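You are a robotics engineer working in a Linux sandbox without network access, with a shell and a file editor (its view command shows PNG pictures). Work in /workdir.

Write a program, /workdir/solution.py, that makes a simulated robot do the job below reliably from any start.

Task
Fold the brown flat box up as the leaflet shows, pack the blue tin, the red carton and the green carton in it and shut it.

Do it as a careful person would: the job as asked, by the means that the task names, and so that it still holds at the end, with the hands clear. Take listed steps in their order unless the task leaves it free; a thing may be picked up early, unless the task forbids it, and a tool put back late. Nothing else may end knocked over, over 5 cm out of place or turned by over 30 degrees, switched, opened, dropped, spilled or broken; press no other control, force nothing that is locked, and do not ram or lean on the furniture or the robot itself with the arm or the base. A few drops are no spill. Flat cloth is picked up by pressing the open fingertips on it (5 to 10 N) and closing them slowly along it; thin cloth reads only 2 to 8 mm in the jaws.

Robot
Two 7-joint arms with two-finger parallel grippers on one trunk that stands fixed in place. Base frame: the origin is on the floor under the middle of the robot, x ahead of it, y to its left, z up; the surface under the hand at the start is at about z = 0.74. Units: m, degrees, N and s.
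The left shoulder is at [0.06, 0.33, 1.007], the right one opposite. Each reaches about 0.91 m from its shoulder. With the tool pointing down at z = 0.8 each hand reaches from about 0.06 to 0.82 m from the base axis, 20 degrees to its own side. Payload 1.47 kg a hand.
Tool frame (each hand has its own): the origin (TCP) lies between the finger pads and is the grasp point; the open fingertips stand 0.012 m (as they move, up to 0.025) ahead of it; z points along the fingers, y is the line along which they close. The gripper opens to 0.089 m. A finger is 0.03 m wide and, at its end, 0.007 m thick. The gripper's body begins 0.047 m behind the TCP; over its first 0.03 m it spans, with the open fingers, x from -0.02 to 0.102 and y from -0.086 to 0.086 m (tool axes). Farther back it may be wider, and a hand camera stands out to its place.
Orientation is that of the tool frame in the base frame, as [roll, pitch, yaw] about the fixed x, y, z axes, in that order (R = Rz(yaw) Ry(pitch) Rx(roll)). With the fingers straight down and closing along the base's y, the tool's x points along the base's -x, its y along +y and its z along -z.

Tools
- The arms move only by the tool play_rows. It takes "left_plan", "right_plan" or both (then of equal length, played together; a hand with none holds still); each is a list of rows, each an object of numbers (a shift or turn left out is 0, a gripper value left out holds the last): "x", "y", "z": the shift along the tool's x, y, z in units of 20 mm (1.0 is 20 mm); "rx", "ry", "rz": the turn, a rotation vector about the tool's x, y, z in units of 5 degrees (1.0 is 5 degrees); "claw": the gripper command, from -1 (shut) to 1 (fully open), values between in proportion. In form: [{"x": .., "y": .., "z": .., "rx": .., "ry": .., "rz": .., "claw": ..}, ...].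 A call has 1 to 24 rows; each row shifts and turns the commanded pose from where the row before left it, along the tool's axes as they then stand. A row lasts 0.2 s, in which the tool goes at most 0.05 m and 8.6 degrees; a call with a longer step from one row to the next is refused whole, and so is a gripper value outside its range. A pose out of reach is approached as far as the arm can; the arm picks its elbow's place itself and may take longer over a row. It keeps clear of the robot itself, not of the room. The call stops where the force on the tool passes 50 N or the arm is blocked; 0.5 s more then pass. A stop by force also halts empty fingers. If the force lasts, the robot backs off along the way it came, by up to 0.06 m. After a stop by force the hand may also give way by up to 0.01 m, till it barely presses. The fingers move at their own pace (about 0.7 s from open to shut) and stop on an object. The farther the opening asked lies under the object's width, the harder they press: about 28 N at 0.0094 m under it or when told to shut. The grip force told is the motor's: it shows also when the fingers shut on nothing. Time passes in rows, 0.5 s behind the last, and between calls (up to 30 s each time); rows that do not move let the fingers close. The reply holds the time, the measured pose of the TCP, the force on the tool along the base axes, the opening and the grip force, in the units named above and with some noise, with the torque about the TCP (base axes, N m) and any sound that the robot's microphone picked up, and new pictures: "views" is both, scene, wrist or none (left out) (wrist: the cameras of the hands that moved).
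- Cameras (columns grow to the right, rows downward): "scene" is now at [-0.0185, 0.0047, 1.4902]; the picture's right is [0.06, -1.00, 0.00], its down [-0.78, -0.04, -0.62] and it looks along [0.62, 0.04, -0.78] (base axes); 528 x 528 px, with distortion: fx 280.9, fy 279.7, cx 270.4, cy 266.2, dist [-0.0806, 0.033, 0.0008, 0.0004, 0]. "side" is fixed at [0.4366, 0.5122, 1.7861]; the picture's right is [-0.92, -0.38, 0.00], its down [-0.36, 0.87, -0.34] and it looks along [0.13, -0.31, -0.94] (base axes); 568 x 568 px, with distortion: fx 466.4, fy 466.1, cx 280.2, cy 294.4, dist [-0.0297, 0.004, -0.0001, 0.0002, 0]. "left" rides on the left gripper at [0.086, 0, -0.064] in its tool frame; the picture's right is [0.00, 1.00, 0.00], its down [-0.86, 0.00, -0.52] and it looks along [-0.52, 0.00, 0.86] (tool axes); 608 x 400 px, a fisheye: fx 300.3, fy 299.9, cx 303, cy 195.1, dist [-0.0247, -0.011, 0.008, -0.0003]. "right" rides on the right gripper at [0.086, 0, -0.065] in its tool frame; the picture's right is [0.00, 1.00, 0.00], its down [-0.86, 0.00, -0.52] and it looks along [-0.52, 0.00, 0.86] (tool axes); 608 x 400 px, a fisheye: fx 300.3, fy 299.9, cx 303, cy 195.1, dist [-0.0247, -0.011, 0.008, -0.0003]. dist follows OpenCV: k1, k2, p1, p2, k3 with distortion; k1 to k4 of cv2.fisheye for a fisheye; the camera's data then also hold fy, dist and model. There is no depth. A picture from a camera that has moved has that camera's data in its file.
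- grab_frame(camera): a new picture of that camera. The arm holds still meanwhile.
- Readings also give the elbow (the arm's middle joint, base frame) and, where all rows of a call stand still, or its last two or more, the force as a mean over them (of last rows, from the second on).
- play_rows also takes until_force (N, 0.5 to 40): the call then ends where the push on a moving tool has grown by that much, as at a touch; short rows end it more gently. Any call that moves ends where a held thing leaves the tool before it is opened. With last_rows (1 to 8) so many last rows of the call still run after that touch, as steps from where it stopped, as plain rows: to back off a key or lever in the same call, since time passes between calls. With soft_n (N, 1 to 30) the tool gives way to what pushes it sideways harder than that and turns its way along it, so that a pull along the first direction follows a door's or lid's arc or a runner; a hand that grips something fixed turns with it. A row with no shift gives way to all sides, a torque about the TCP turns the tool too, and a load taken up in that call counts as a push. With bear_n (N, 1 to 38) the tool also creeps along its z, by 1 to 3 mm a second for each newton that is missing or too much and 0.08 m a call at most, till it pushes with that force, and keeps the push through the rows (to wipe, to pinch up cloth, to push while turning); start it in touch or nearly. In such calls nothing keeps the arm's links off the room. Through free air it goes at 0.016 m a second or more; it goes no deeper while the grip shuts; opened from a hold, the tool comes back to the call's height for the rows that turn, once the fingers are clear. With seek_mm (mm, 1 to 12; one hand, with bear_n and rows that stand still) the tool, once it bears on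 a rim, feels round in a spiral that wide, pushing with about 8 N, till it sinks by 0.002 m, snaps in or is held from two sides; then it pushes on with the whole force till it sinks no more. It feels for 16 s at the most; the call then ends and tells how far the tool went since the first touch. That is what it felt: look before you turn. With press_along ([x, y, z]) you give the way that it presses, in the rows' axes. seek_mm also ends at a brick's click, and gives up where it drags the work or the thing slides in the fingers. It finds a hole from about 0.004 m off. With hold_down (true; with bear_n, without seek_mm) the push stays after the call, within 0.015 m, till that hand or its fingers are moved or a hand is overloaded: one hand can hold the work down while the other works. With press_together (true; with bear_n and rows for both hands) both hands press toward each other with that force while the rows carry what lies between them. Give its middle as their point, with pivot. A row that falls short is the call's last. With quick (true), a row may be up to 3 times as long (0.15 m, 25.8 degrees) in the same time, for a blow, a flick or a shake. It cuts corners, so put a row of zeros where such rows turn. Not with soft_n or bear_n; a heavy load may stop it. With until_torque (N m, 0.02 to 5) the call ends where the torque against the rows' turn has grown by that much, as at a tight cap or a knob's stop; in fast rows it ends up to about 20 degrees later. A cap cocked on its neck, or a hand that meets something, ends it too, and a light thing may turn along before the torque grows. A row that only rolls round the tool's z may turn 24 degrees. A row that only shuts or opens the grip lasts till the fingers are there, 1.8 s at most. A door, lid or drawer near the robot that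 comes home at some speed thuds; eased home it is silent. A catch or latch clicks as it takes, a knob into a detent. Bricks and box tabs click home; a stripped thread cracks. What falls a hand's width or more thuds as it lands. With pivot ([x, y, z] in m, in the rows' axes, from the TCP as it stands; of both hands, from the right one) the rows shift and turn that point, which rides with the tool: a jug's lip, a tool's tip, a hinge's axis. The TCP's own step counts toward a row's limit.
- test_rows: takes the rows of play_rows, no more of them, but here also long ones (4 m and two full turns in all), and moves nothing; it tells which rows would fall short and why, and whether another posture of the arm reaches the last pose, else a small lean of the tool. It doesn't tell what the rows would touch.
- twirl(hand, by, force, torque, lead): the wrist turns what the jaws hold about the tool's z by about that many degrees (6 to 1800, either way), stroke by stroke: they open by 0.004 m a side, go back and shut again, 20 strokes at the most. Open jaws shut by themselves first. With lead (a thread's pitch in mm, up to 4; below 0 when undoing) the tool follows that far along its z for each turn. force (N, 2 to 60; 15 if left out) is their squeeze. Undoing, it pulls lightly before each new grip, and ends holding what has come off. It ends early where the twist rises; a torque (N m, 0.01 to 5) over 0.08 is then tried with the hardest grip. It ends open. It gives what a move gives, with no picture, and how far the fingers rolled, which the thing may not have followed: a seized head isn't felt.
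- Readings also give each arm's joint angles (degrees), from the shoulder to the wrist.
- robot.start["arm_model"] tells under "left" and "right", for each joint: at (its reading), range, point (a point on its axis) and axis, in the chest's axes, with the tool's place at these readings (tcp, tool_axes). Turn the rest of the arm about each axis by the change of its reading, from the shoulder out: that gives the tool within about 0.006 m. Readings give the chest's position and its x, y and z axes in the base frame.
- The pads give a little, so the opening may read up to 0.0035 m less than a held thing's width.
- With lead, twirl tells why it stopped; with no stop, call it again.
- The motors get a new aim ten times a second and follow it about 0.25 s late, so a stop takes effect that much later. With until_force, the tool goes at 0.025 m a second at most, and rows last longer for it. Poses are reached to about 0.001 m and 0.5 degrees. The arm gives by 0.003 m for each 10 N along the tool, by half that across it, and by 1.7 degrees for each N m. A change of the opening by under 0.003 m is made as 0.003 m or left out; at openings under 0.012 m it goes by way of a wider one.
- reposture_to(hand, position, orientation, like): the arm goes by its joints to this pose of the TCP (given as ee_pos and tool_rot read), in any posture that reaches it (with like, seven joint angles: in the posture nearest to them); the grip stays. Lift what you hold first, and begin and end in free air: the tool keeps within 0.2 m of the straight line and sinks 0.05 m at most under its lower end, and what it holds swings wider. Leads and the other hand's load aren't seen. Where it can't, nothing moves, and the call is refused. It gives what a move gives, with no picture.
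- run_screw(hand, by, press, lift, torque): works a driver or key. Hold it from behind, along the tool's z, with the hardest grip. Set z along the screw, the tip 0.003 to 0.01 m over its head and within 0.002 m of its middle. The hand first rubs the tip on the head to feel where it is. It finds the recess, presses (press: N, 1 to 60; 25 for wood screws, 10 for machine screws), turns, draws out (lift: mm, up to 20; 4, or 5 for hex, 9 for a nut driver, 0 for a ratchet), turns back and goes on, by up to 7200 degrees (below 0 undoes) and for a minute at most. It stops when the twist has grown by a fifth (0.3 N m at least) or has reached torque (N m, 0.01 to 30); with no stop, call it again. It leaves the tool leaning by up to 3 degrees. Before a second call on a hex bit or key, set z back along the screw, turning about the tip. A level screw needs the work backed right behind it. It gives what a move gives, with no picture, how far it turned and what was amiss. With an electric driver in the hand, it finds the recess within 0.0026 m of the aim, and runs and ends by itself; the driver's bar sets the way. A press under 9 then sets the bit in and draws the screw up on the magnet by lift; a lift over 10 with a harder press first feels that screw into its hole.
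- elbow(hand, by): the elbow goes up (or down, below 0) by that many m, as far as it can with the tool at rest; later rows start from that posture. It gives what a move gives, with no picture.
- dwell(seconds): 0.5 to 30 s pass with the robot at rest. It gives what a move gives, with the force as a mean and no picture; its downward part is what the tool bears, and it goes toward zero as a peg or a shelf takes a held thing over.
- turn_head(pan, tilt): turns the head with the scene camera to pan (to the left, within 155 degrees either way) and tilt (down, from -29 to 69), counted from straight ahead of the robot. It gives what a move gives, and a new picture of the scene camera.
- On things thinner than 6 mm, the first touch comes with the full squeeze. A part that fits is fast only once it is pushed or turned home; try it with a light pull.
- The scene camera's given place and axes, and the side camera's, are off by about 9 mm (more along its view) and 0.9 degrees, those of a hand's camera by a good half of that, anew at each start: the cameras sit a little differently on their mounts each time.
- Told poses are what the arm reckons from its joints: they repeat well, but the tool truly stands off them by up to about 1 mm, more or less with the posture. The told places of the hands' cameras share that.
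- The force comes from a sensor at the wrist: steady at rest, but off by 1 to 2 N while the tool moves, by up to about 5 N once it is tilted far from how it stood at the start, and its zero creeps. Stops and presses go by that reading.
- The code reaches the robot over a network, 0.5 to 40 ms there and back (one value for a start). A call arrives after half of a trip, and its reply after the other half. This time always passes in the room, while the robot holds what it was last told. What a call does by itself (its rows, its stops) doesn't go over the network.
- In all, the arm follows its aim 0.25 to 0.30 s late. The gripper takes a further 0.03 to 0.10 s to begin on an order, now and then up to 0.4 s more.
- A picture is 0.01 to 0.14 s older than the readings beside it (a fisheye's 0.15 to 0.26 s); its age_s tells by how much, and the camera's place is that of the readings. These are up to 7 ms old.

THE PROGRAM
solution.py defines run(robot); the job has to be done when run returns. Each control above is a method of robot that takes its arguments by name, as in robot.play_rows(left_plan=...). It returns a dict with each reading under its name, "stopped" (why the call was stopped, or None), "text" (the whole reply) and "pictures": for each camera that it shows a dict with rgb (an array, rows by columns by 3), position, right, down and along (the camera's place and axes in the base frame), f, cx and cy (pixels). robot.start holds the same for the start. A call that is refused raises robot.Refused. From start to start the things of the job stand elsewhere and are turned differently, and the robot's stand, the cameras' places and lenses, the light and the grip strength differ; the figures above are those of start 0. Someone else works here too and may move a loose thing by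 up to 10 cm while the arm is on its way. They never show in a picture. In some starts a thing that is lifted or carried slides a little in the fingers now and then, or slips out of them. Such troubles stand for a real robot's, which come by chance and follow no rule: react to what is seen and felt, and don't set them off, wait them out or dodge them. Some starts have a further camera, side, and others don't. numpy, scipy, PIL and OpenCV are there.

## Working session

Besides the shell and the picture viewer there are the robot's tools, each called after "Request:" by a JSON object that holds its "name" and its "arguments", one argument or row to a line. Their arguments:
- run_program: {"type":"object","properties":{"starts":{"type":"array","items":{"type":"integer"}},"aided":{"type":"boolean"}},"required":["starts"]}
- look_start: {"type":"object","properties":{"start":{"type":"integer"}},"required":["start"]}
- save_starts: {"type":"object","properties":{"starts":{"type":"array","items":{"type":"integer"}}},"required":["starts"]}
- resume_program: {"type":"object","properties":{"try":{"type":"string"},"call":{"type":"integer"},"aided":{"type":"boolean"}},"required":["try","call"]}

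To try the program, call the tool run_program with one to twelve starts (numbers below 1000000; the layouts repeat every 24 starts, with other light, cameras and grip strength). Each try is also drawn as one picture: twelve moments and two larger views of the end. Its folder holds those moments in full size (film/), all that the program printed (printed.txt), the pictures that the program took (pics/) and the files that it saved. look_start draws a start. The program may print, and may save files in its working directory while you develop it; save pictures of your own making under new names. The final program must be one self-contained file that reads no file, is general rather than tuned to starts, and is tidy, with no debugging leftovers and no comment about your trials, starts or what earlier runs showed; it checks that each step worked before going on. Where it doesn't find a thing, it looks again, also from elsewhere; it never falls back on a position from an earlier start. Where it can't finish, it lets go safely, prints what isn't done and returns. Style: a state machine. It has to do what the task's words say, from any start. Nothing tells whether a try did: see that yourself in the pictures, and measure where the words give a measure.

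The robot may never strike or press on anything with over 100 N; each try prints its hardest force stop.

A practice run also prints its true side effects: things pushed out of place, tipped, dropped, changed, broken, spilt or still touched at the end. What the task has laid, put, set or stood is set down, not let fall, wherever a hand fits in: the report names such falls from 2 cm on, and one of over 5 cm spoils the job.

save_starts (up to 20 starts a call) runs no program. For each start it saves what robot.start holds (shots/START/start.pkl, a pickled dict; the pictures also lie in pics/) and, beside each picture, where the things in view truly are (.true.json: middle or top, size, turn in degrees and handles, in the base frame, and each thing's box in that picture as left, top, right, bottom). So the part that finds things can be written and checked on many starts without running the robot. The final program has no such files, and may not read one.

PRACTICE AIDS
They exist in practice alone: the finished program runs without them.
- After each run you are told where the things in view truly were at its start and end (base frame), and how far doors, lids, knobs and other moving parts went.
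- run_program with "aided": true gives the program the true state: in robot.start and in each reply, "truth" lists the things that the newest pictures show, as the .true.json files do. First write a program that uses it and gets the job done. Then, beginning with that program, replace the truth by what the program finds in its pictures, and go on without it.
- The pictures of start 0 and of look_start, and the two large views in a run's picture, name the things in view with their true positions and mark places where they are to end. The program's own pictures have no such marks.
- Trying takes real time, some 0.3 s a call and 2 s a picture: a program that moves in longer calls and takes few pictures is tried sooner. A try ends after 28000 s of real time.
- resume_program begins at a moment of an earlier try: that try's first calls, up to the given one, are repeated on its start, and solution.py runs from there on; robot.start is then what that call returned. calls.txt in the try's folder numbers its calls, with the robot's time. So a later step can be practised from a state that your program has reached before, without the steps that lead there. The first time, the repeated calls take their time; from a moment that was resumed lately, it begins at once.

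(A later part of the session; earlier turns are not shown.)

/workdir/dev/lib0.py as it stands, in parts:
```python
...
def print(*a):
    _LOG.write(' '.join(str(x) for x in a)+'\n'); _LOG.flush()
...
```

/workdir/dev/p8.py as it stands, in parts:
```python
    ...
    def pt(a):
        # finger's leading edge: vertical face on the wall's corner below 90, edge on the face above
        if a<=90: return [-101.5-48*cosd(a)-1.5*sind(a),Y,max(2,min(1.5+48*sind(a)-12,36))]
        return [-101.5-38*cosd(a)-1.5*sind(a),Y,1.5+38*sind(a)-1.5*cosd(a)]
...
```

View /workdir/v/a.png

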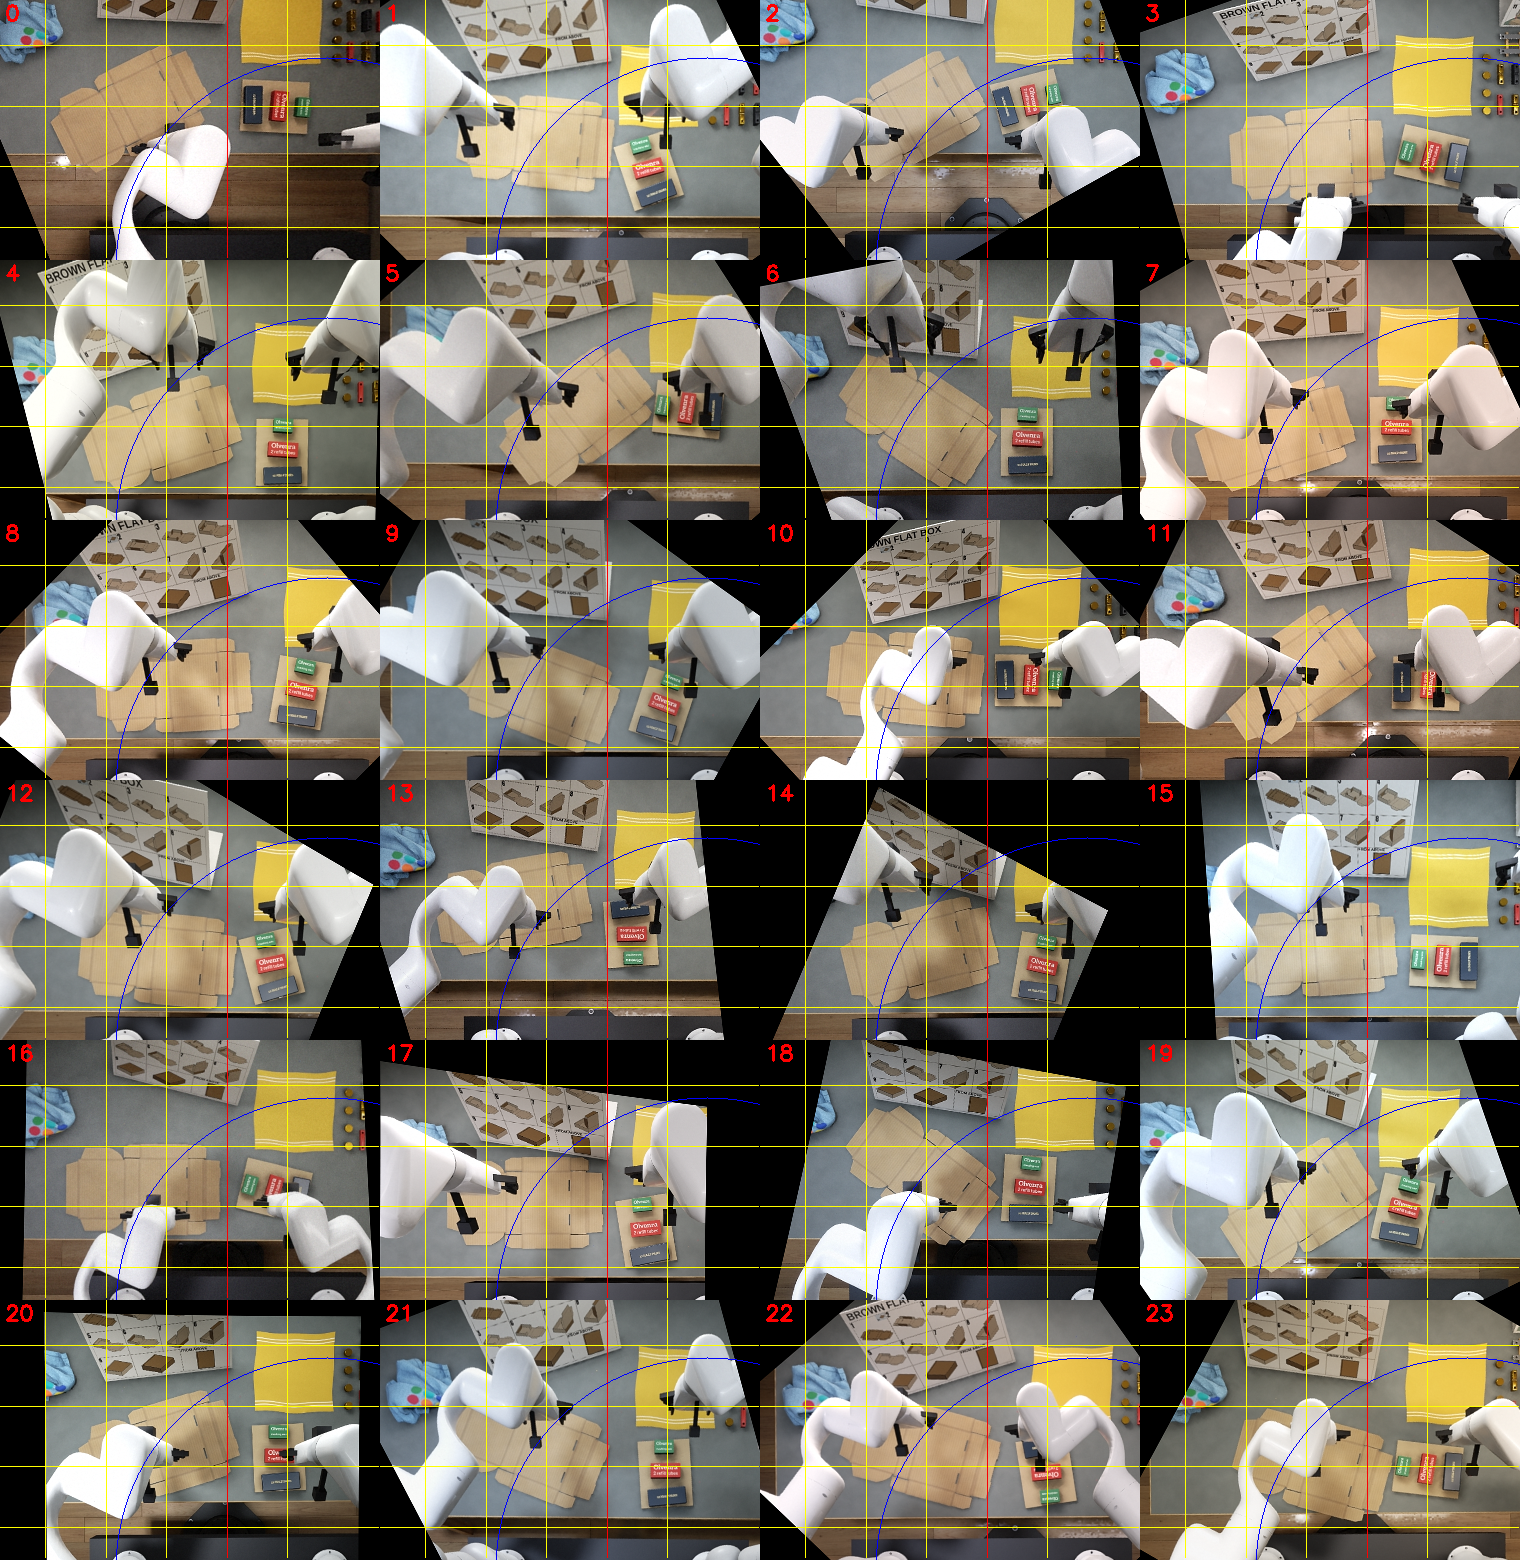

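```bash
cd /workdir
python3 -c "
import pickle,numpy as np
np.set_printoptions(precision=4,suppress=True)
s=pickle.load(open('shots/16/start.pkl','rb'))
print([k for k in s])
import pprint; pprint.pprint(s['arm_model'],width=200)
for k in s:
    if k.startswith('chest') or 'head' in k: print(k,s[k])
for i in range(24):
    s=pickle.load(open(f'shots/{i}/start.pkl','rb')); print(i,s['left_ee_pos'],s['left_tool_rot'],s['left_joint angles'],s['right_ee_pos'],s['right_joint angles'],s['chest position'],s['head pan, tilt'])
"
```

```text
['stopped', 'text', 'time', 'left_ee_pos', 'left_tool_rot', 'left_contact_force', 'left_torque', 'left_grip_width', 'left_gripper_force', 'left_joint angles', 'left_elbow', 'right_ee_pos', 'right_tool_rot', 'right_contact_force', 'right_torque', 'right_grip_width', 'right_gripper_force', 'right_joint angles', 'right_elbow', 'chest position', 'chest axes', 'head pan, tilt', 'pictures', 'arm_model']
{'left': {'at': [38.31, -20.74, -15.99, 125.56, -5.79, 74.5, -155.19],
          'axis': [[0.0, 0.0, -1.0], [0.6199, 0.7847, 0.0], [0.278, -0.2196, -0.9352], [0.3937, 0.914, -0.0976], [-0.8744, 0.4051, 0.2669], [0.4203, 0.9074, -0.0004], [-0.0002, 0.0005, 1.0]],
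          'point': [[0.06, 0.33, 0.0], [0.06, 0.33, 0.0], [-0.0214, 0.3943, 0.274], [0.0246, 0.3764, 0.2919], [0.346, 0.2361, 0.2748], [0.346, 0.2361, 0.2748], [0.415, 0.2041, 0.1778]],
          'range': [[-175.0, 175.0], [-116.0, 118.0], [-175.0, 175.0], [-3.0, 181.0], [-175.0, 175.0], [-95.0, 178.0], [-175.0, 175.0]],
          'slides': [False, False, False, False, False, False, False],
          'tcp': [0.415, 0.2041, 0.028],
          'tool_axes': [[-1.0, 0.0008, -0.0002], [0.0008, 1.0, -0.0005], [0.0002, -0.0005, -1.0]]},
 'right': {'at': [42.3, -8.38, -13.53, 117.39, -2.1, 70.66, -150.4],
           'axis': [[0.0, 0.0, 1.0], [-0.6731, 0.7396, 0.0], [-0.1077, -0.098, 0.9893], [-0.4833, 0.8748, 0.0341], [0.821, 0.4664, -0.3294], [-0.4941, 0.8694, -0.0006], [0.0019, 0.0004, -1.0]],
           'point': [[0.06, -0.33, 0.0], [0.06, -0.33, 0.0], [0.0284, -0.3587, 0.2899], [0.074, -0.3338, 0.2973], [0.3788, -0.1639, 0.2576], [0.3788, -0.1639, 0.2576], [0.445, -0.1263, 0.1607]],
           'range': [[-175.0, 175.0], [-116.0, 118.0], [-175.0, 175.0], [-3.0, 181.0], [-175.0, 175.0], [-95.0, 178.0], [-175.0, 175.0]],
           'slides': [False, False, False, False, False, False, False],
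           'tcp': [0.4453, -0.1263, 0.0109],
           'tool_axes': [[-1.0, -0.0002, -0.0019], [-0.0002, 1.0, 0.0004], [0.0019, 0.0004, -1.0]]}}
chest position [0.0002, -0.0, 1.007]
chest axes [[1.0, 0.0, 0.0], [0.0, 1.0, 0.0], [0.0, 0.0, 1.0]]
head pan, tilt [0.7, 57.3]
0 [0.4426, 0.2991, 1.0138] [180.0, 0.0, -179.9] [72.9, -35.8, -54.4, 125.9, -29.1, 78.5, -149.4] [0.4672, -0.16, 0.9928] [103.1, -24.2, -70.8, 118.6, -24.1, 71.5, -138.1] [0.0001, 0.0001, 1.0071] [3.2, 51.4]
1 [0.4236, 0.2495, 1.026] [180.0, 0.0, -179.9] [33.3, -21.7, -17.8, 127.6, -6.8, 73.3, -161.3] [0.435, -0.1584, 1.0519] [85.8, -23.0, -51.1, 116.2, -18.1, 79.2, -139.5] [0.0001, -0.0001, 1.007] [7.6, 56.1]
2 [0.4634, 0.2662, 1.0104] [-179.9, 0.1, -180.0] [83.9, -33.6, -61.2, 122.0, -29.7, 77.4, -145.6] [0.4422, -0.1361, 1.0357] [55.0, -10.9, -25.7, 116.1, -4.9, 73.9, -149.0] [0.0003, 0.0004, 1.007] [0.8, 53.9]
3 [0.3793, 0.097, 1.081] [180.0, -0.1, 180.0] [42.9, -16.2, -5.8, 114.8, -1.6, 81.4, -142.4] [0.3793, -0.2645, 1.0805] [73.5, -44.7, -40.5, 124.1, -27.2, 92.5, -139.1] [-0.0001, 0.0001, 1.007] [-10.3, 58.8]
4 [0.4462, 0.1232, 1.059] [180.0, 0.0, 180.0] [41.1, -8.3, -12.0, 110.6, -1.8, 77.5, -150.3] [0.4189, -0.1967, 1.0648] [81.1, -30.7, -46.9, 118.8, -22.0, 83.8, -139.0] [0.0, -0.0001, 1.007] [1.3, 62.0]
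5 [0.384, 0.0752, 1.0821] [-180.0, 0.0, -179.9] [39.8, -12.8, -1.4, 111.6, -0.3, 81.3, -141.5] [0.42, -0.263, 1.0558] [86.2, -46.4, -52.0, 121.6, -34.7, 90.9, -135.9] [-0.0, 0.0001, 1.0069] [-11.8, 58.2]
6 [0.4319, 0.1679, 1.0688] [-180.0, 0.0, 179.9] [39.6, -14.7, -13.9, 115.1, -3.6, 79.3, -153.4] [0.4298, -0.1713, 1.0394] [82.4, -24.8, -49.3, 119.8, -19.0, 77.7, -140.0] [0.0001, 0.0001, 1.0071] [12.2, 68.8]
7 [0.3979, 0.2358, 1.0654] [-180.0, 0.1, -179.9] [35.9, -26.2, -15.9, 124.8, -7.1, 80.5, -157.3] [0.3758, -0.1098, 1.0638] [48.0, -18.7, -11.1, 119.6, -3.6, 78.9, -141.8] [-0.0, -0.0001, 1.007] [10.4, 60.0]
8 [0.4419, 0.137, 1.0191] [-180.0, 0.0, 180.0] [40.3, -9.8, -12.5, 118.6, -2.2, 71.0, -151.3] [0.4763, -0.2733, 0.9774] [80.3, -25.3, -64.1, 124.6, -24.3, 69.0, -152.2] [-0.0001, 0.0, 1.0071] [0.0, 68.8]
9 [0.425, 0.1835, 1.0477] [180.0, -0.1, -179.9] [39.1, -17.2, -14.9, 120.6, -4.5, 76.2, -153.9] [0.4172, -0.2, 1.041] [81.0, -32.0, -48.1, 123.0, -23.6, 80.5, -138.2] [-0.0, 0.0001, 1.0072] [6.1, 68.3]
10 [0.4224, 0.1893, 1.0416] [-180.0, 0.0, -179.9] [39.0, -18.3, -15.3, 122.6, -4.9, 75.2, -154.3] [0.4405, -0.1424, 1.0083] [83.3, -17.0, -51.5, 120.6, -13.8, 70.7, -142.0] [0.0, 0.0001, 1.0073] [7.6, 53.7]
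11 [0.3736, 0.1169, 1.079] [179.9, -0.1, 180.0] [60.7, -20.9, -21.6, 117.7, -7.6, 82.0, -138.6] [0.4111, -0.2128, 1.0314] [79.5, -34.8, -47.7, 125.9, -25.4, 80.2, -137.9] [-0.0001, -0.0001, 1.0069] [-5.7, 55.0]
12 [0.4351, 0.1575, 1.0297] [-180.0, 0.0, -179.9] [39.8, -13.1, -13.6, 120.0, -3.2, 72.7, -152.5] [0.4233, -0.188, 1.029] [81.2, -28.7, -49.0, 123.4, -22.0, 77.3, -139.2] [-0.0001, 0.0002, 1.0069] [-0.7, 63.6]
13 [0.3901, 0.2485, 1.0462] [179.9, 0.1, -179.9] [80.8, -46.3, -46.3, 127.5, -31.7, 88.5, -134.2] [0.454, -0.0897, 1.0234] [25.8, -3.3, 5.4, 111.3, 0.3, 72.0, -148.9] [0.0002, 0.0, 1.0069] [10.7, 57.1]
14 [0.5086, 0.1753, 0.9766] [-180.0, 0.0, -180.0] [14.2, 0.7, 4.8, 114.5, -0.1, 64.8, -160.9] [0.4117, -0.2105, 1.0515] [79.3, -33.9, -46.3, 122.6, -24.1, 83.0, -138.6] [-0.0, 0.0001, 1.0069] [-10.6, 54.5]
15 [0.4508, 0.106, 0.9766] [180.0, 0.0, 180.0] [26.7, -4.0, 3.0, 119.8, 0.2, 64.2, -150.3] [0.4655, -0.3498, 1.0602] [-60.4, -23.0, 47.7, 115.9, 17.0, 80.5, 162.0] [0.0001, 0.0, 1.0071] [-12.1, 61.0]
16 [0.415, 0.204, 1.0351] [180.0, 0.0, -180.0] [38.3, -20.7, -16.0, 125.6, -5.8, 74.5, -155.2] [0.4453, -0.1263, 1.018] [42.3, -8.4, -13.5, 117.4, -2.1, 70.7, -150.4] [0.0002, -0.0, 1.007] [0.7, 57.3]
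17 [0.4126, 0.2089, 1.0644] [-179.9, 0.1, 179.9] [37.6, -21.6, -15.3, 121.5, -5.7, 79.3, -155.7] [0.4288, -0.1747, 1.0706] [83.7, -26.0, -48.7, 115.1, -19.4, 83.1, -139.5] [0.0001, -0.0001, 1.007] [6.5, 62.3]
18 [0.4236, 0.1862, 1.0533] [180.0, 0.0, -180.0] [38.9, -17.8, -14.8, 120.2, -4.6, 77.1, -154.2] [0.4209, -0.1931, 1.0253] [80.8, -29.9, -49.0, 124.5, -22.7, 77.2, -138.8] [-0.0001, 0.0002, 1.007] [0.3, 68.8]
19 [0.4064, 0.2217, 1.0686] [-180.0, 0.0, -179.9] [36.8, -23.5, -15.6, 122.3, -6.3, 80.6, -156.4] [0.4413, -0.1399, 0.9889] [74.0, -12.9, -44.1, 122.9, -9.8, 66.8, -145.5] [-0.0001, -0.0, 1.0069] [10.7, 59.5]
20 [0.422, 0.1887, 1.0201] [180.0, 0.0, 180.0] [38.7, -17.9, -15.2, 125.7, -4.9, 71.7, -154.3] [0.4225, -0.1891, 1.0049] [81.2, -28.7, -50.5, 126.9, -22.8, 73.6, -138.8] [0.0001, 0.0001, 1.0069] [11.6, 54.2]
21 [0.4371, 0.1519, 1.0513] [-180.0, 0.0, 180.0] [40.3, -12.5, -13.4, 115.9, -3.0, 76.2, -152.2] [0.4813, -0.2316, 1.011] [97.0, -33.4, -68.6, 117.1, -31.6, 78.4, -140.9] [0.0001, 0.0, 1.0069] [5.9, 57.8]
22 [0.4786, 0.1729, 0.9822] [180.0, -0.1, -179.9] [30.8, -4.8, -9.9, 119.7, -0.9, 65.1, -158.7] [0.4258, -0.1816, 1.0514] [83.1, -27.8, -49.0, 119.0, -21.1, 80.8, -138.8] [-0.0001, 0.0, 1.007] [-4.8, 65.2]
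23 [0.4383, 0.1487, 1.0282] [-180.0, 0.0, -180.0] [40.1, -11.7, -13.2, 119.0, -2.8, 72.5, -152.0] [0.4388, -0.2368, 1.0169] [96.2, -48.2, -60.1, 122.9, -40.3, 87.1, -130.4] [-0.0, 0.0, 1.007] [-12.2, 57.5]
```

```bash
cd /workdir
mkdir -p src && cat > src/a_base.py <<'E'
"""Folds a flat mailer box, packs three goods in it and shuts it.

Lengths are in mm, angles in degrees and forces in N. Poses are 4 x 4 matrices.
The box's own frame has its origin on the table under the middle of the floor
panel, y toward the lid and x toward the side that lies far from the robot.
"""
import cv2
import numpy as np
from scipy.spatial.transform import Rotation

X, Y, Z = np.eye(3)


# ---------------------------------------------------------------- geometry

def sin(angle):
    return np.sin(np.radians(angle))


def cos(angle):
    return np.cos(np.radians(angle))


def wrap(angle):
    return (angle + 180) % 360 - 180


def heading(vector):
    return np.degrees(np.arctan2(vector[1], vector[0]))


def level(angle):
    """The level unit vector with that heading."""
    return np.array([cos(angle), sin(angle), 0.0])


def frame(axes=np.eye(3), origin=(0, 0, 0)):
    pose = np.eye(4)
    pose[:3, :3], pose[:3, 3] = axes, origin
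    return pose


def shift(*vector):
    return frame(origin=np.ravel(vector))


def turn(axis, angle, about=(0, 0, 0)):
    axes = Rotation.from_rotvec(np.radians(angle) * np.asarray(axis, float)).as_matrix()
    return frame(axes, about - axes @ about)


def carry(pose, points):
    return np.asarray(points, float) @ pose[:3, :3].T + pose[:3, 3]


def difference(start, end):
    """The shift and the rotation vector from one pose to another, in the first one's axes."""
    step = np.linalg.inv(start) @ end
    return step[:3, 3], np.degrees(Rotation.from_matrix(step[:3, :3]).as_rotvec())


def pointing(camera, lean=0, toward=0):
    """A hand that points down, its camera on one heading and its body leaning toward another."""
    down = frame(np.column_stack([level(camera), level(camera - 90), -Z]))
    return turn(level(toward + 90), lean) @ down


def tip_ahead(opening):
    """How far the fingertips stand ahead of the TCP."""
    return np.sqrt(55 ** 2 - (opening / 2 - 9) ** 2) - 29.9


TIP = tip_ahead(0)
FINGER = 15           # half a finger's width
OPEN = 89


def place(point, attitude, spot=(0, 0, TIP)):
    """The pose with that attitude which brings a spot of the hand to a point."""
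    axes = attitude[:3, :3]
    return frame(axes, np.asarray(point, float) - axes @ spot)

E
cat > dev/kin.py <<'E'
import sys,pickle; sys.path.insert(0,'/workdir/src')
from a_base import *
np.set_printoptions(precision=1,suppress=True,linewidth=200)
def rod(a,t):
    K=np.array([[0,-a[2],a[1]],[a[2],0,-a[0]],[-a[1],a[0],0]]); return np.eye(3)+np.sin(t)*K+(1-np.cos(t))*K@K
class Kin:
    def __init__(s,start,side):
        m=start['arm_model'][side]; c=np.array(start['chest position'])*1000
        s.q0=np.radians(m['at']); s.ax=np.array(m['axis']); s.ax/=np.linalg.norm(s.ax,axis=1)[:,None]; s.pt=np.array(m['point'])*1000+c
        s.T=frame(Rotation.from_matrix(np.array(m['tool_axes']).T).as_matrix(),np.array(m['tcp'])*1000+c); s.rng=np.radians(m['range']); s.side=side
    def fk(s,q):
        R=np.eye(3); p=np.zeros(3); A=[];P=[]
        for i in range(7):
            A.append(R@s.ax[i]); P.append(R@s.pt[i]+p); r=rod(s.ax[i],q[i]-s.q0[i]); p=p+R@(s.pt[i]-r@s.pt[i]); R=R@r
        return frame(R,p)@s.T,np.array(A),np.array(P)
    def ik(s,T,q=None,it=60):
        if q is None:
            sg=1 if s.side=='right' else -1
            w=T[:3,3]-T[:3,2]*247-s.pt[0]; az=heading(w)
            q=np.radians([sg*az+15,0,-15,110,0,70,-sg*wrap(heading(T[:3,0])-az)])
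        q=q.copy()
        for k in range(it):
            F,A,P=s.fk(q); e=np.r_[(T[:3,3]-F[:3,3])/300,Rotation.from_matrix(T[:3,:3]@F[:3,:3].T).as_rotvec()]
            if np.linalg.norm(e)<1e-4 and k>8: break
            J=np.r_[np.cross(A,F[:3,3]-P).T/300,A.T]; Ji=J.T@np.linalg.inv(J@J.T+1e-4*np.eye(6))
            mid=s.rng.mean(1); half=(s.rng[:,1]-s.rng[:,0])/2; u=(q-mid)/half
            g=-0.3*u**9; g[2]+=-0.1*(q[2]+0.3)
            d=Ji@e+(np.eye(7)-Ji@J)@g*(k<it-10)
            q=np.clip(q+d*min(1,0.3/np.abs(d).max()),s.rng[:,0],s.rng[:,1])
        return q,np.linalg.norm(e)*300
    def balls(s,q,w=0):
        T,A,P=s.fk(q)
        B=[(carry(T,p),r) for p,r in hand_balls(w)]
        B+=[(P[5],58)]+[(P[5]+np.sign(A[4]@(P[3]-P[5]))*A[4]*d,48) for d in (70,140,210,280)]+[(P[3],60)]
        B+=[(P[1]+(P[3]-P[1])*f,58) for f in (0,.33,.66)]+[(P[0]-Z*d,65) for d in (80,160,240)]
        return np.array([b[0] for b in B]),np.array([b[1] for b in B])
def hand_balls(w=0):
    t=tip_ahead(w); B=[]
    for sg in (1,-1):
        B+=[((0,sg*(w/2+4),t-20),14),((0,sg*(w/2+14),t-52),20),((0,sg*26,-72),26)]
    return B+[((86,0,-68),24),((55,0,-105),18),((0,0,-110),42),((0,0,-165),42),((0,0,-210),44),((0,0,-250),44)]
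def gap(a,b):
    d=np.linalg.norm(a[0][:,None]-b[0][None],axis=2)-a[1][:,None]-b[1][None]; i=np.unravel_index(d.argmin(),d.shape); return d.min(),i
S=pickle.load(open('/workdir/shots/16/start.pkl','rb'))
K={'L':Kin(S,'left'),'R':Kin(S,'right')}
if __name__=='__main__':
    for i in (0,15):
        s=pickle.load(open(f'/workdir/shots/{i}/start.pkl','rb'))
        print(K['R'].fk(np.radians(s['right_joint angles']))[0][:3,3],s['right_ee_pos'])
    for x in (200,260,300,600,700,750,800):
        q,e=K['L'].ik(place((x,330,740),pointing(90))); print(x,np.degrees(q),round(e,1))
E
python3 dev/kin.py
```

```text
[ 467.1 -160.4  992.5] [0.4672, -0.16, 0.9928]
[ 465.6 -349.5 1060. ] [0.4655, -0.3498, 1.0602]
200 [  -0.6 -116.    -0.9  181.    -0.8  100.6   89.8] 173.9
260 [ 13.4 -28.2 -24.8 181.  -26.6  26.3 105.4] 13.7
300 [ 11.5 -16.6 -15.6 175.  -12.1  21.4  97.8] 0.0
600 [ 13.1  31.  -13.8 111.8  11.4  38.5  82.2] 0.0
700 [ 10.2  47.9 -13.7  82.2  13.   51.4  82.7] 0.0
750 [  7.6  59.7 -13.5  60.6  13.3  61.1  84.1] 0.0
800 [ 0.4 80.7 -2.1 20.7  2.1 78.6 89.6] 19.8
```

```bash
cd /workdir && cat > dev/pairs.py <<'E'
from kin import *
import itertools
def box(x,y,yaw): return shift(x,y,740)@turn(Z,yaw)
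def side_path(s,y=0):
    sp=(15*s,0,TIP); A=pointing(180)
    return [place((s*x,y,z),A,sp) for x,z in ((153,1),(125,30),(74,28))]
def ear_path(s,e,cam,lean=0):
    # s: side, e: end (-1 front)
    A=pointing(cam,lean,90-90*s); out=[]
    for a in (0,60,100,145):
        d=np.array([-s*sin(a),e*cos(a),0]); n=np.array([s*cos(a),e*sin(a),0])
        out.append(place(np.array([s*108,e*78,20])+40*d+19*n,A))
    return out
def ev(B,hh,hold,wh,path,w=0):
    qh,eh=K[hh].ik(B@hold); bh=K[hh].balls(qh); g=1e9; q=None; ew=0;gi=None;j7=0
    for T in path:
        q,e=K[wh].ik(B@T,q); ew=max(ew,e); gg,i=gap(bh,K[wh].balls(q,w)); j7=max(j7,abs(np.degrees(q[6])))
        if gg<g: g,gi=gg,i
    return g,gi,eh,ew,j7
BOXES=[box(360,200,0),box(440,200,5),box(550,200,20)]
def search(name,hh,wh,path,spots,towards,cams,boxes=BOXES,w=0):
    res=[]
    W=[]
    for B in boxes:
        q=None;L=[];ew=0
        for T in path:
            q,e=K[wh].ik(B@T,q); ew=max(ew,e); L.append(K[wh].balls(q,w))
        W.append(L); print(name,'worker err',round(ew,1),'q',np.degrees(q))
    for sp,(lean,tw),cam in itertools.product(spots,towards,cams):
        H=place((*sp,3),pointing(cam,lean,tw)); gs=[];es=[]
        low=carry(H,(86,0,-68))[2]-24
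        for B,L in zip(boxes,W):
            q,e=K[hh].ik(B@H,it=30); b=K[hh].balls(q); gs.append(min(gap(b,l)[0] for l in L)); es.append(e)
        if max(es)<1 and low>58: res.append((round(min(gs)),sp,lean,tw,cam,np.round(gs),round(low)))
    res.sort(key=lambda r:-r[0])
    for lean in sorted({r[2] for r in res}):
        for r in [r for r in res if r[2]==lean][:3]: print('   ',r)
if __name__=='__main__':
    search('near side','L','R',side_path(-1),[(0,0),(30,0),(30,20)],[(0,0),(15,0),(15,45),(15,90),(25,45),(25,90)],(0,45,90,-45),BOXES+[box(350,100,-35),box(600,270,30),box(400,150,35)])
    search('far side','R','L',side_path(1,15),[(0,-15),(-30,-15),(-30,0)],[(15,180),(15,225),(15,270),(25,180),(25,225),(25,270)],(90,135,180,-45,0))
E
cd dev && time python3 pairs.py
```

```text
near side worker err 0.0 q [  81.6   32.7  -15.   103.5   11.3   45.3 -119.1]
near side worker err 0.0 q [  71.6   37.1  -12.8   95.6   10.3   48.4 -130.6]
near side worker err 0.0 q [  52.4   45.1   -2.    80.6    1.8   54.2 -150.1]
near side worker err 0.0 q [ 81.7  26.  -16.8 114.6  11.2  40.9 -87. ]
near side worker err 0.0 q [  49.4   73.5    3.1   29.4   -3.1   77.1 -159. ]
near side worker err 0.0 q [  58.7   21.5   -0.6  120.2    0.3   38.2 -157.1]
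    (-55, (30, 20), 0, 0, 0, array([-38., -41., -30., -55., -29.,   9.]), 71)
    (-55, (30, 20), 0, 0, 45, array([-38., -41., -30., -55., -29.,   9.]), 71)
    (-55, (30, 20), 0, 0, 90, array([-38., -41., -31., -55., -29.,   8.]), 71)
    (-4, (30, 20), 15, 0, 90, array([ 8.,  2.,  6., -4.,  7., 41.]), 68)
    (-5, (30, 0), 15, 0, 90, array([ 4., -4., -3., -5., -2., 35.]), 68)
    (-8, (30, 20), 15, 45, -45, array([ 8.,  5., 18., -8., 22., 35.]), 68)
    (29, (30, 20), 25, 45, -45, array([42., 39., 51., 29., 54., 65.]), 63)
    (20, (30, 0), 25, 45, -45, array([32., 28., 38., 20., 41., 54.]), 63)
    (-1, (0, 0), 25, 45, -45, array([13., 10., 23., -1., 27., 31.]), 63)
far side worker err 0.0 q [   9.9    6.6    6.4  142.2   -1.4   31.2 -162.5]
far side worker err 0.0 q [   1.5   18.    11.5  126.2   -6.    36.3 -157.7]
far side worker err 0.0 q [   5.9   32.5    3.   102.5   -2.3   45.1 -150. ]
    (8, (-30, -15), 15, 225, 90, array([8., 8., 8.]), 84)
    (5, (-30, -15), 15, 225, 0, array([5., 5., 5.]), 84)
    (-2, (-30, -15), 15, 180, 90, array([-2., -2., -2.]), 68)
    (22, (-30, -15), 25, 225, 90, array([22., 22., 22.]), 88)
    (18, (-30, -15), 25, 225, 0, array([18., 18., 18.]), 88)
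    (15, (-30, -15), 25, 225, 135, array([15., 15., 15.]), 63)
real	0m2.675s
user	0m2.787s
sys	0m0.052s
```

```bash
cd /workdir/dev && cat > pairs2.py <<'E'
from pairs import *
T=[(15,0),(15,-45),(25,0),(25,-45),(25,45)]
search('NF ear R cam90','L','R',ear_path(-1,-1,90),[(40,20),(40,-10),(30,0)],T,(90,-90,45,-45))
search('NB ear R cam90','L','R',ear_path(-1,1,90),[(40,20),(40,-10),(30,0)],T,(90,-90,45,-45))
search('NB ear R cam180 lean10','L','R',ear_path(-1,1,180,10),[(40,20),(40,-10),(30,0)],T,(90,-90,45,-45))
T=[(15,180),(15,225),(25,180),(25,225),(25,135)]
search('FF ear L cam-90','R','L',ear_path(1,-1,-90),[(-30,-15),(-40,0),(-40,20)],T,(90,135,180,0))
search('FF ear L cam90','R','L',ear_path(1,-1,90),[(-30,-15),(-40,0),(-40,20)],T,(90,135,180,0))
search('FB ear L cam90','R','L',ear_path(1,1,90),[(-30,-15),(-40,0),(-40,20)],T,(90,135,180,0))
front=[place((0,y,z),pointing(-90),(-15,0,TIP)) for y,z in ((-187,1),(-140,60),(-84,80))]+[place((0,y,z),pointing(0),(0,0,TIP)) for y,z in ((-100,70),(-60,50),(-65,8))]
search('front','L','R',front,[(0,40),(0,55),(30,40)],[(15,90),(25,90),(25,45),(35,90)],(0,45,90,135,180),w=42)
E
python3 pairs2.py
```

```text
NF ear R cam90 worker err 0.0 q [ 79.1  26.7 -15.7 114.9  11.   39.7 -33.5]
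NF ear R cam90 worker err 0.0 q [ 69.9  32.7 -15.4 105.2  12.   43.7 -46.9]
NF ear R cam90 worker err 0.0 q [ 57.2  45.1 -15.4  83.9  13.6  52.9 -72.1]
    (31, (40, 20), 15, 0, 90, array([36., 31., 44.]), 68)
    (31, (40, 20), 15, 0, -90, array([36., 31., 44.]), 68)
    (15, (30, 0), 15, 0, 90, array([18., 15., 26.]), 68)
    (72, (40, 20), 25, 45, -45, array([72., 72., 72.]), 63)
    (66, (40, 20), 25, 45, -90, array([66., 66., 66.]), 88)
    (59, (30, 0), 25, 45, -45, array([59., 59., 59.]), 63)
NB ear R cam90 worker err 0.0 q [ 81.3  44.4 -16.7  85.4  14.7  52.3 -29.9]
NB ear R cam90 worker err 0.0 q [ 73.7  49.7 -16.7  76.   15.2  56.5 -40.8]
NB ear R cam90 worker err 0.0 q [ 63.1  58.5 -16.5  59.9  15.7  63.5 -62.8]
    (-10, (40, -10), 15, -45, 90, array([  5.,   7., -10.]), 84)
    (-11, (40, -10), 15, -45, 45, array([  5.,   7., -11.]), 68)
    (-17, (40, -10), 15, 0, 90, array([  6.,  -1., -17.]), 68)
    (-2, (40, -10), 25, -45, 90, array([15., 26., -2.]), 88)
    (-2, (40, -10), 25, -45, 45, array([15., 26., -2.]), 63)
    (-4, (40, 20), 25, 0, 90, array([17., 23., -4.]), 63)
NB ear R cam180 lean10 worker err 0.0 q [  84.9   42.1  -16.6   91.     2.1   45.1 -108.7]
NB ear R cam180 lean10 worker err 0.0 q [  76.4   45.4  -15.1   85.3    2.7   45.5 -120.7]
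NB ear R cam180 lean10 worker err 0.0 q [  60.4   49.3   -6.5   77.6   -1.4   45.2 -142.7]
    (-15, (40, 20), 15, 0, 90, array([-15.,  34.,  16.]), 68)
    (-15, (40, 20), 15, 0, -90, array([-15.,  34.,  16.]), 68)
    (-15, (40, 20), 15, -45, 90, array([-15.,  28.,   9.]), 84)
    (-15, (40, 20), 25, 0, 90, array([-15.,  32.,  32.]), 63)
    (-15, (40, 20), 25, 0, -90, array([-15.,  32.,  32.]), 63)
    (-15, (40, 20), 25, -45, 90, array([-15.,  30.,  18.]), 88)
FF ear L cam-90 worker err 0.0 q [ 45.4   9.6 -18.2 140.6   5.9  30.4 -67.6]
FF ear L cam-90 worker err 0.0 q [ 39.   21.  -17.4 124.1  10.5  36.2 -70.9]
FF ear L cam-90 worker err 0.0 q [ 29.7  38.2 -16.9  96.2  14.1  47.7 -63.3]
    (7, (-40, 20), 15, 180, 90, array([14., 20.,  7.]), 68)
    (7, (-40, 20), 15, 180, 0, array([14., 20.,  7.]), 90)
    (5, (-40, 0), 15, 180, 90, array([14., 13.,  5.]), 68)
    (41, (-40, 20), 25, 180, 90, array([41., 58., 50.]), 63)
    (40, (-40, 0), 25, 180, 90, array([40., 57., 48.]), 63)
    (38, (-40, 20), 25, 180, 0, array([38., 38., 38.]), 99)
FF ear L cam90 worker err 0.0 q [ 46.5   9.6 -19.1 140.6   6.2  30.4 112.2]
FF ear L cam90 worker err 0.0 q [ 40.1  21.1 -18.5 124.1  11.2  36.3 108.6]
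FF ear L cam90 worker err 0.0 q [ 31.3  38.5 -18.9  96.2  15.7  47.9 115.7]
    (6, (-40, 20), 15, 180, 90, array([14., 20.,  6.]), 68)
    (4, (-40, 0), 15, 180, 90, array([14., 13.,  4.]), 68)
    (3, (-40, 20), 15, 180, 0, array([3., 3., 3.]), 90)
    (41, (-40, 20), 25, 180, 90, array([41., 57., 49.]), 63)
    (40, (-40, 0), 25, 180, 90, array([40., 57., 48.]), 63)
    (33, (-30, -15), 25, 180, 90, array([33., 46., 38.]), 63)
FB ear L cam90 worker err 0.0 q [ 26.3   3.6 -14.7 148.3   1.9  28.2  99.9]
FB ear L cam90 worker err 0.0 q [ 24.5  14.9 -15.5 133.    7.3  32.9  98.4]
FB ear L cam90 worker err 0.0 q [ 20.8  28.6 -16.1 112.   11.7  41.  107.7]
    (51, (-30, -15), 15, 225, 135, array([51., 51., 51.]), 68)
    (44, (-40, 0), 15, 225, 90, array([46., 44., 51.]), 84)
    (44, (-40, 0), 15, 225, 135, array([46., 44., 49.]), 68)
    (68, (-30, -15), 25, 225, 135, array([68., 68., 68.]), 63)
    (66, (-40, 0), 25, 225, 135, array([66., 66., 66.]), 63)
    (65, (-40, 0), 25, 225, 90, array([65., 65., 65.]), 88)
front worker err 0.0 q [ 68.   31.8 -11.7 108.4   9.5  40.7  50.8]
front worker err 0.0 q [ 58.9  40.  -10.3  94.    9.1  46.8  39.7]
front worker err 0.0 q [ 48.3  60.  -10.8  58.1  10.5  62.7  18. ]
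    (34, (0, 55), 15, 90, 0, array([34., 34., 34.]), 68)
    (25, (30, 40), 15, 90, 0, array([25., 25., 25.]), 68)
    (19, (0, 40), 15, 90, 0, array([19., 19., 19.]), 68)
    (51, (0, 55), 25, 90, 0, array([51., 51., 51.]), 63)
    (51, (0, 55), 25, 90, 180, array([51., 51., 51.]), 63)
    (47, (0, 55), 25, 45, 135, array([47., 47., 47.]), 63)
```

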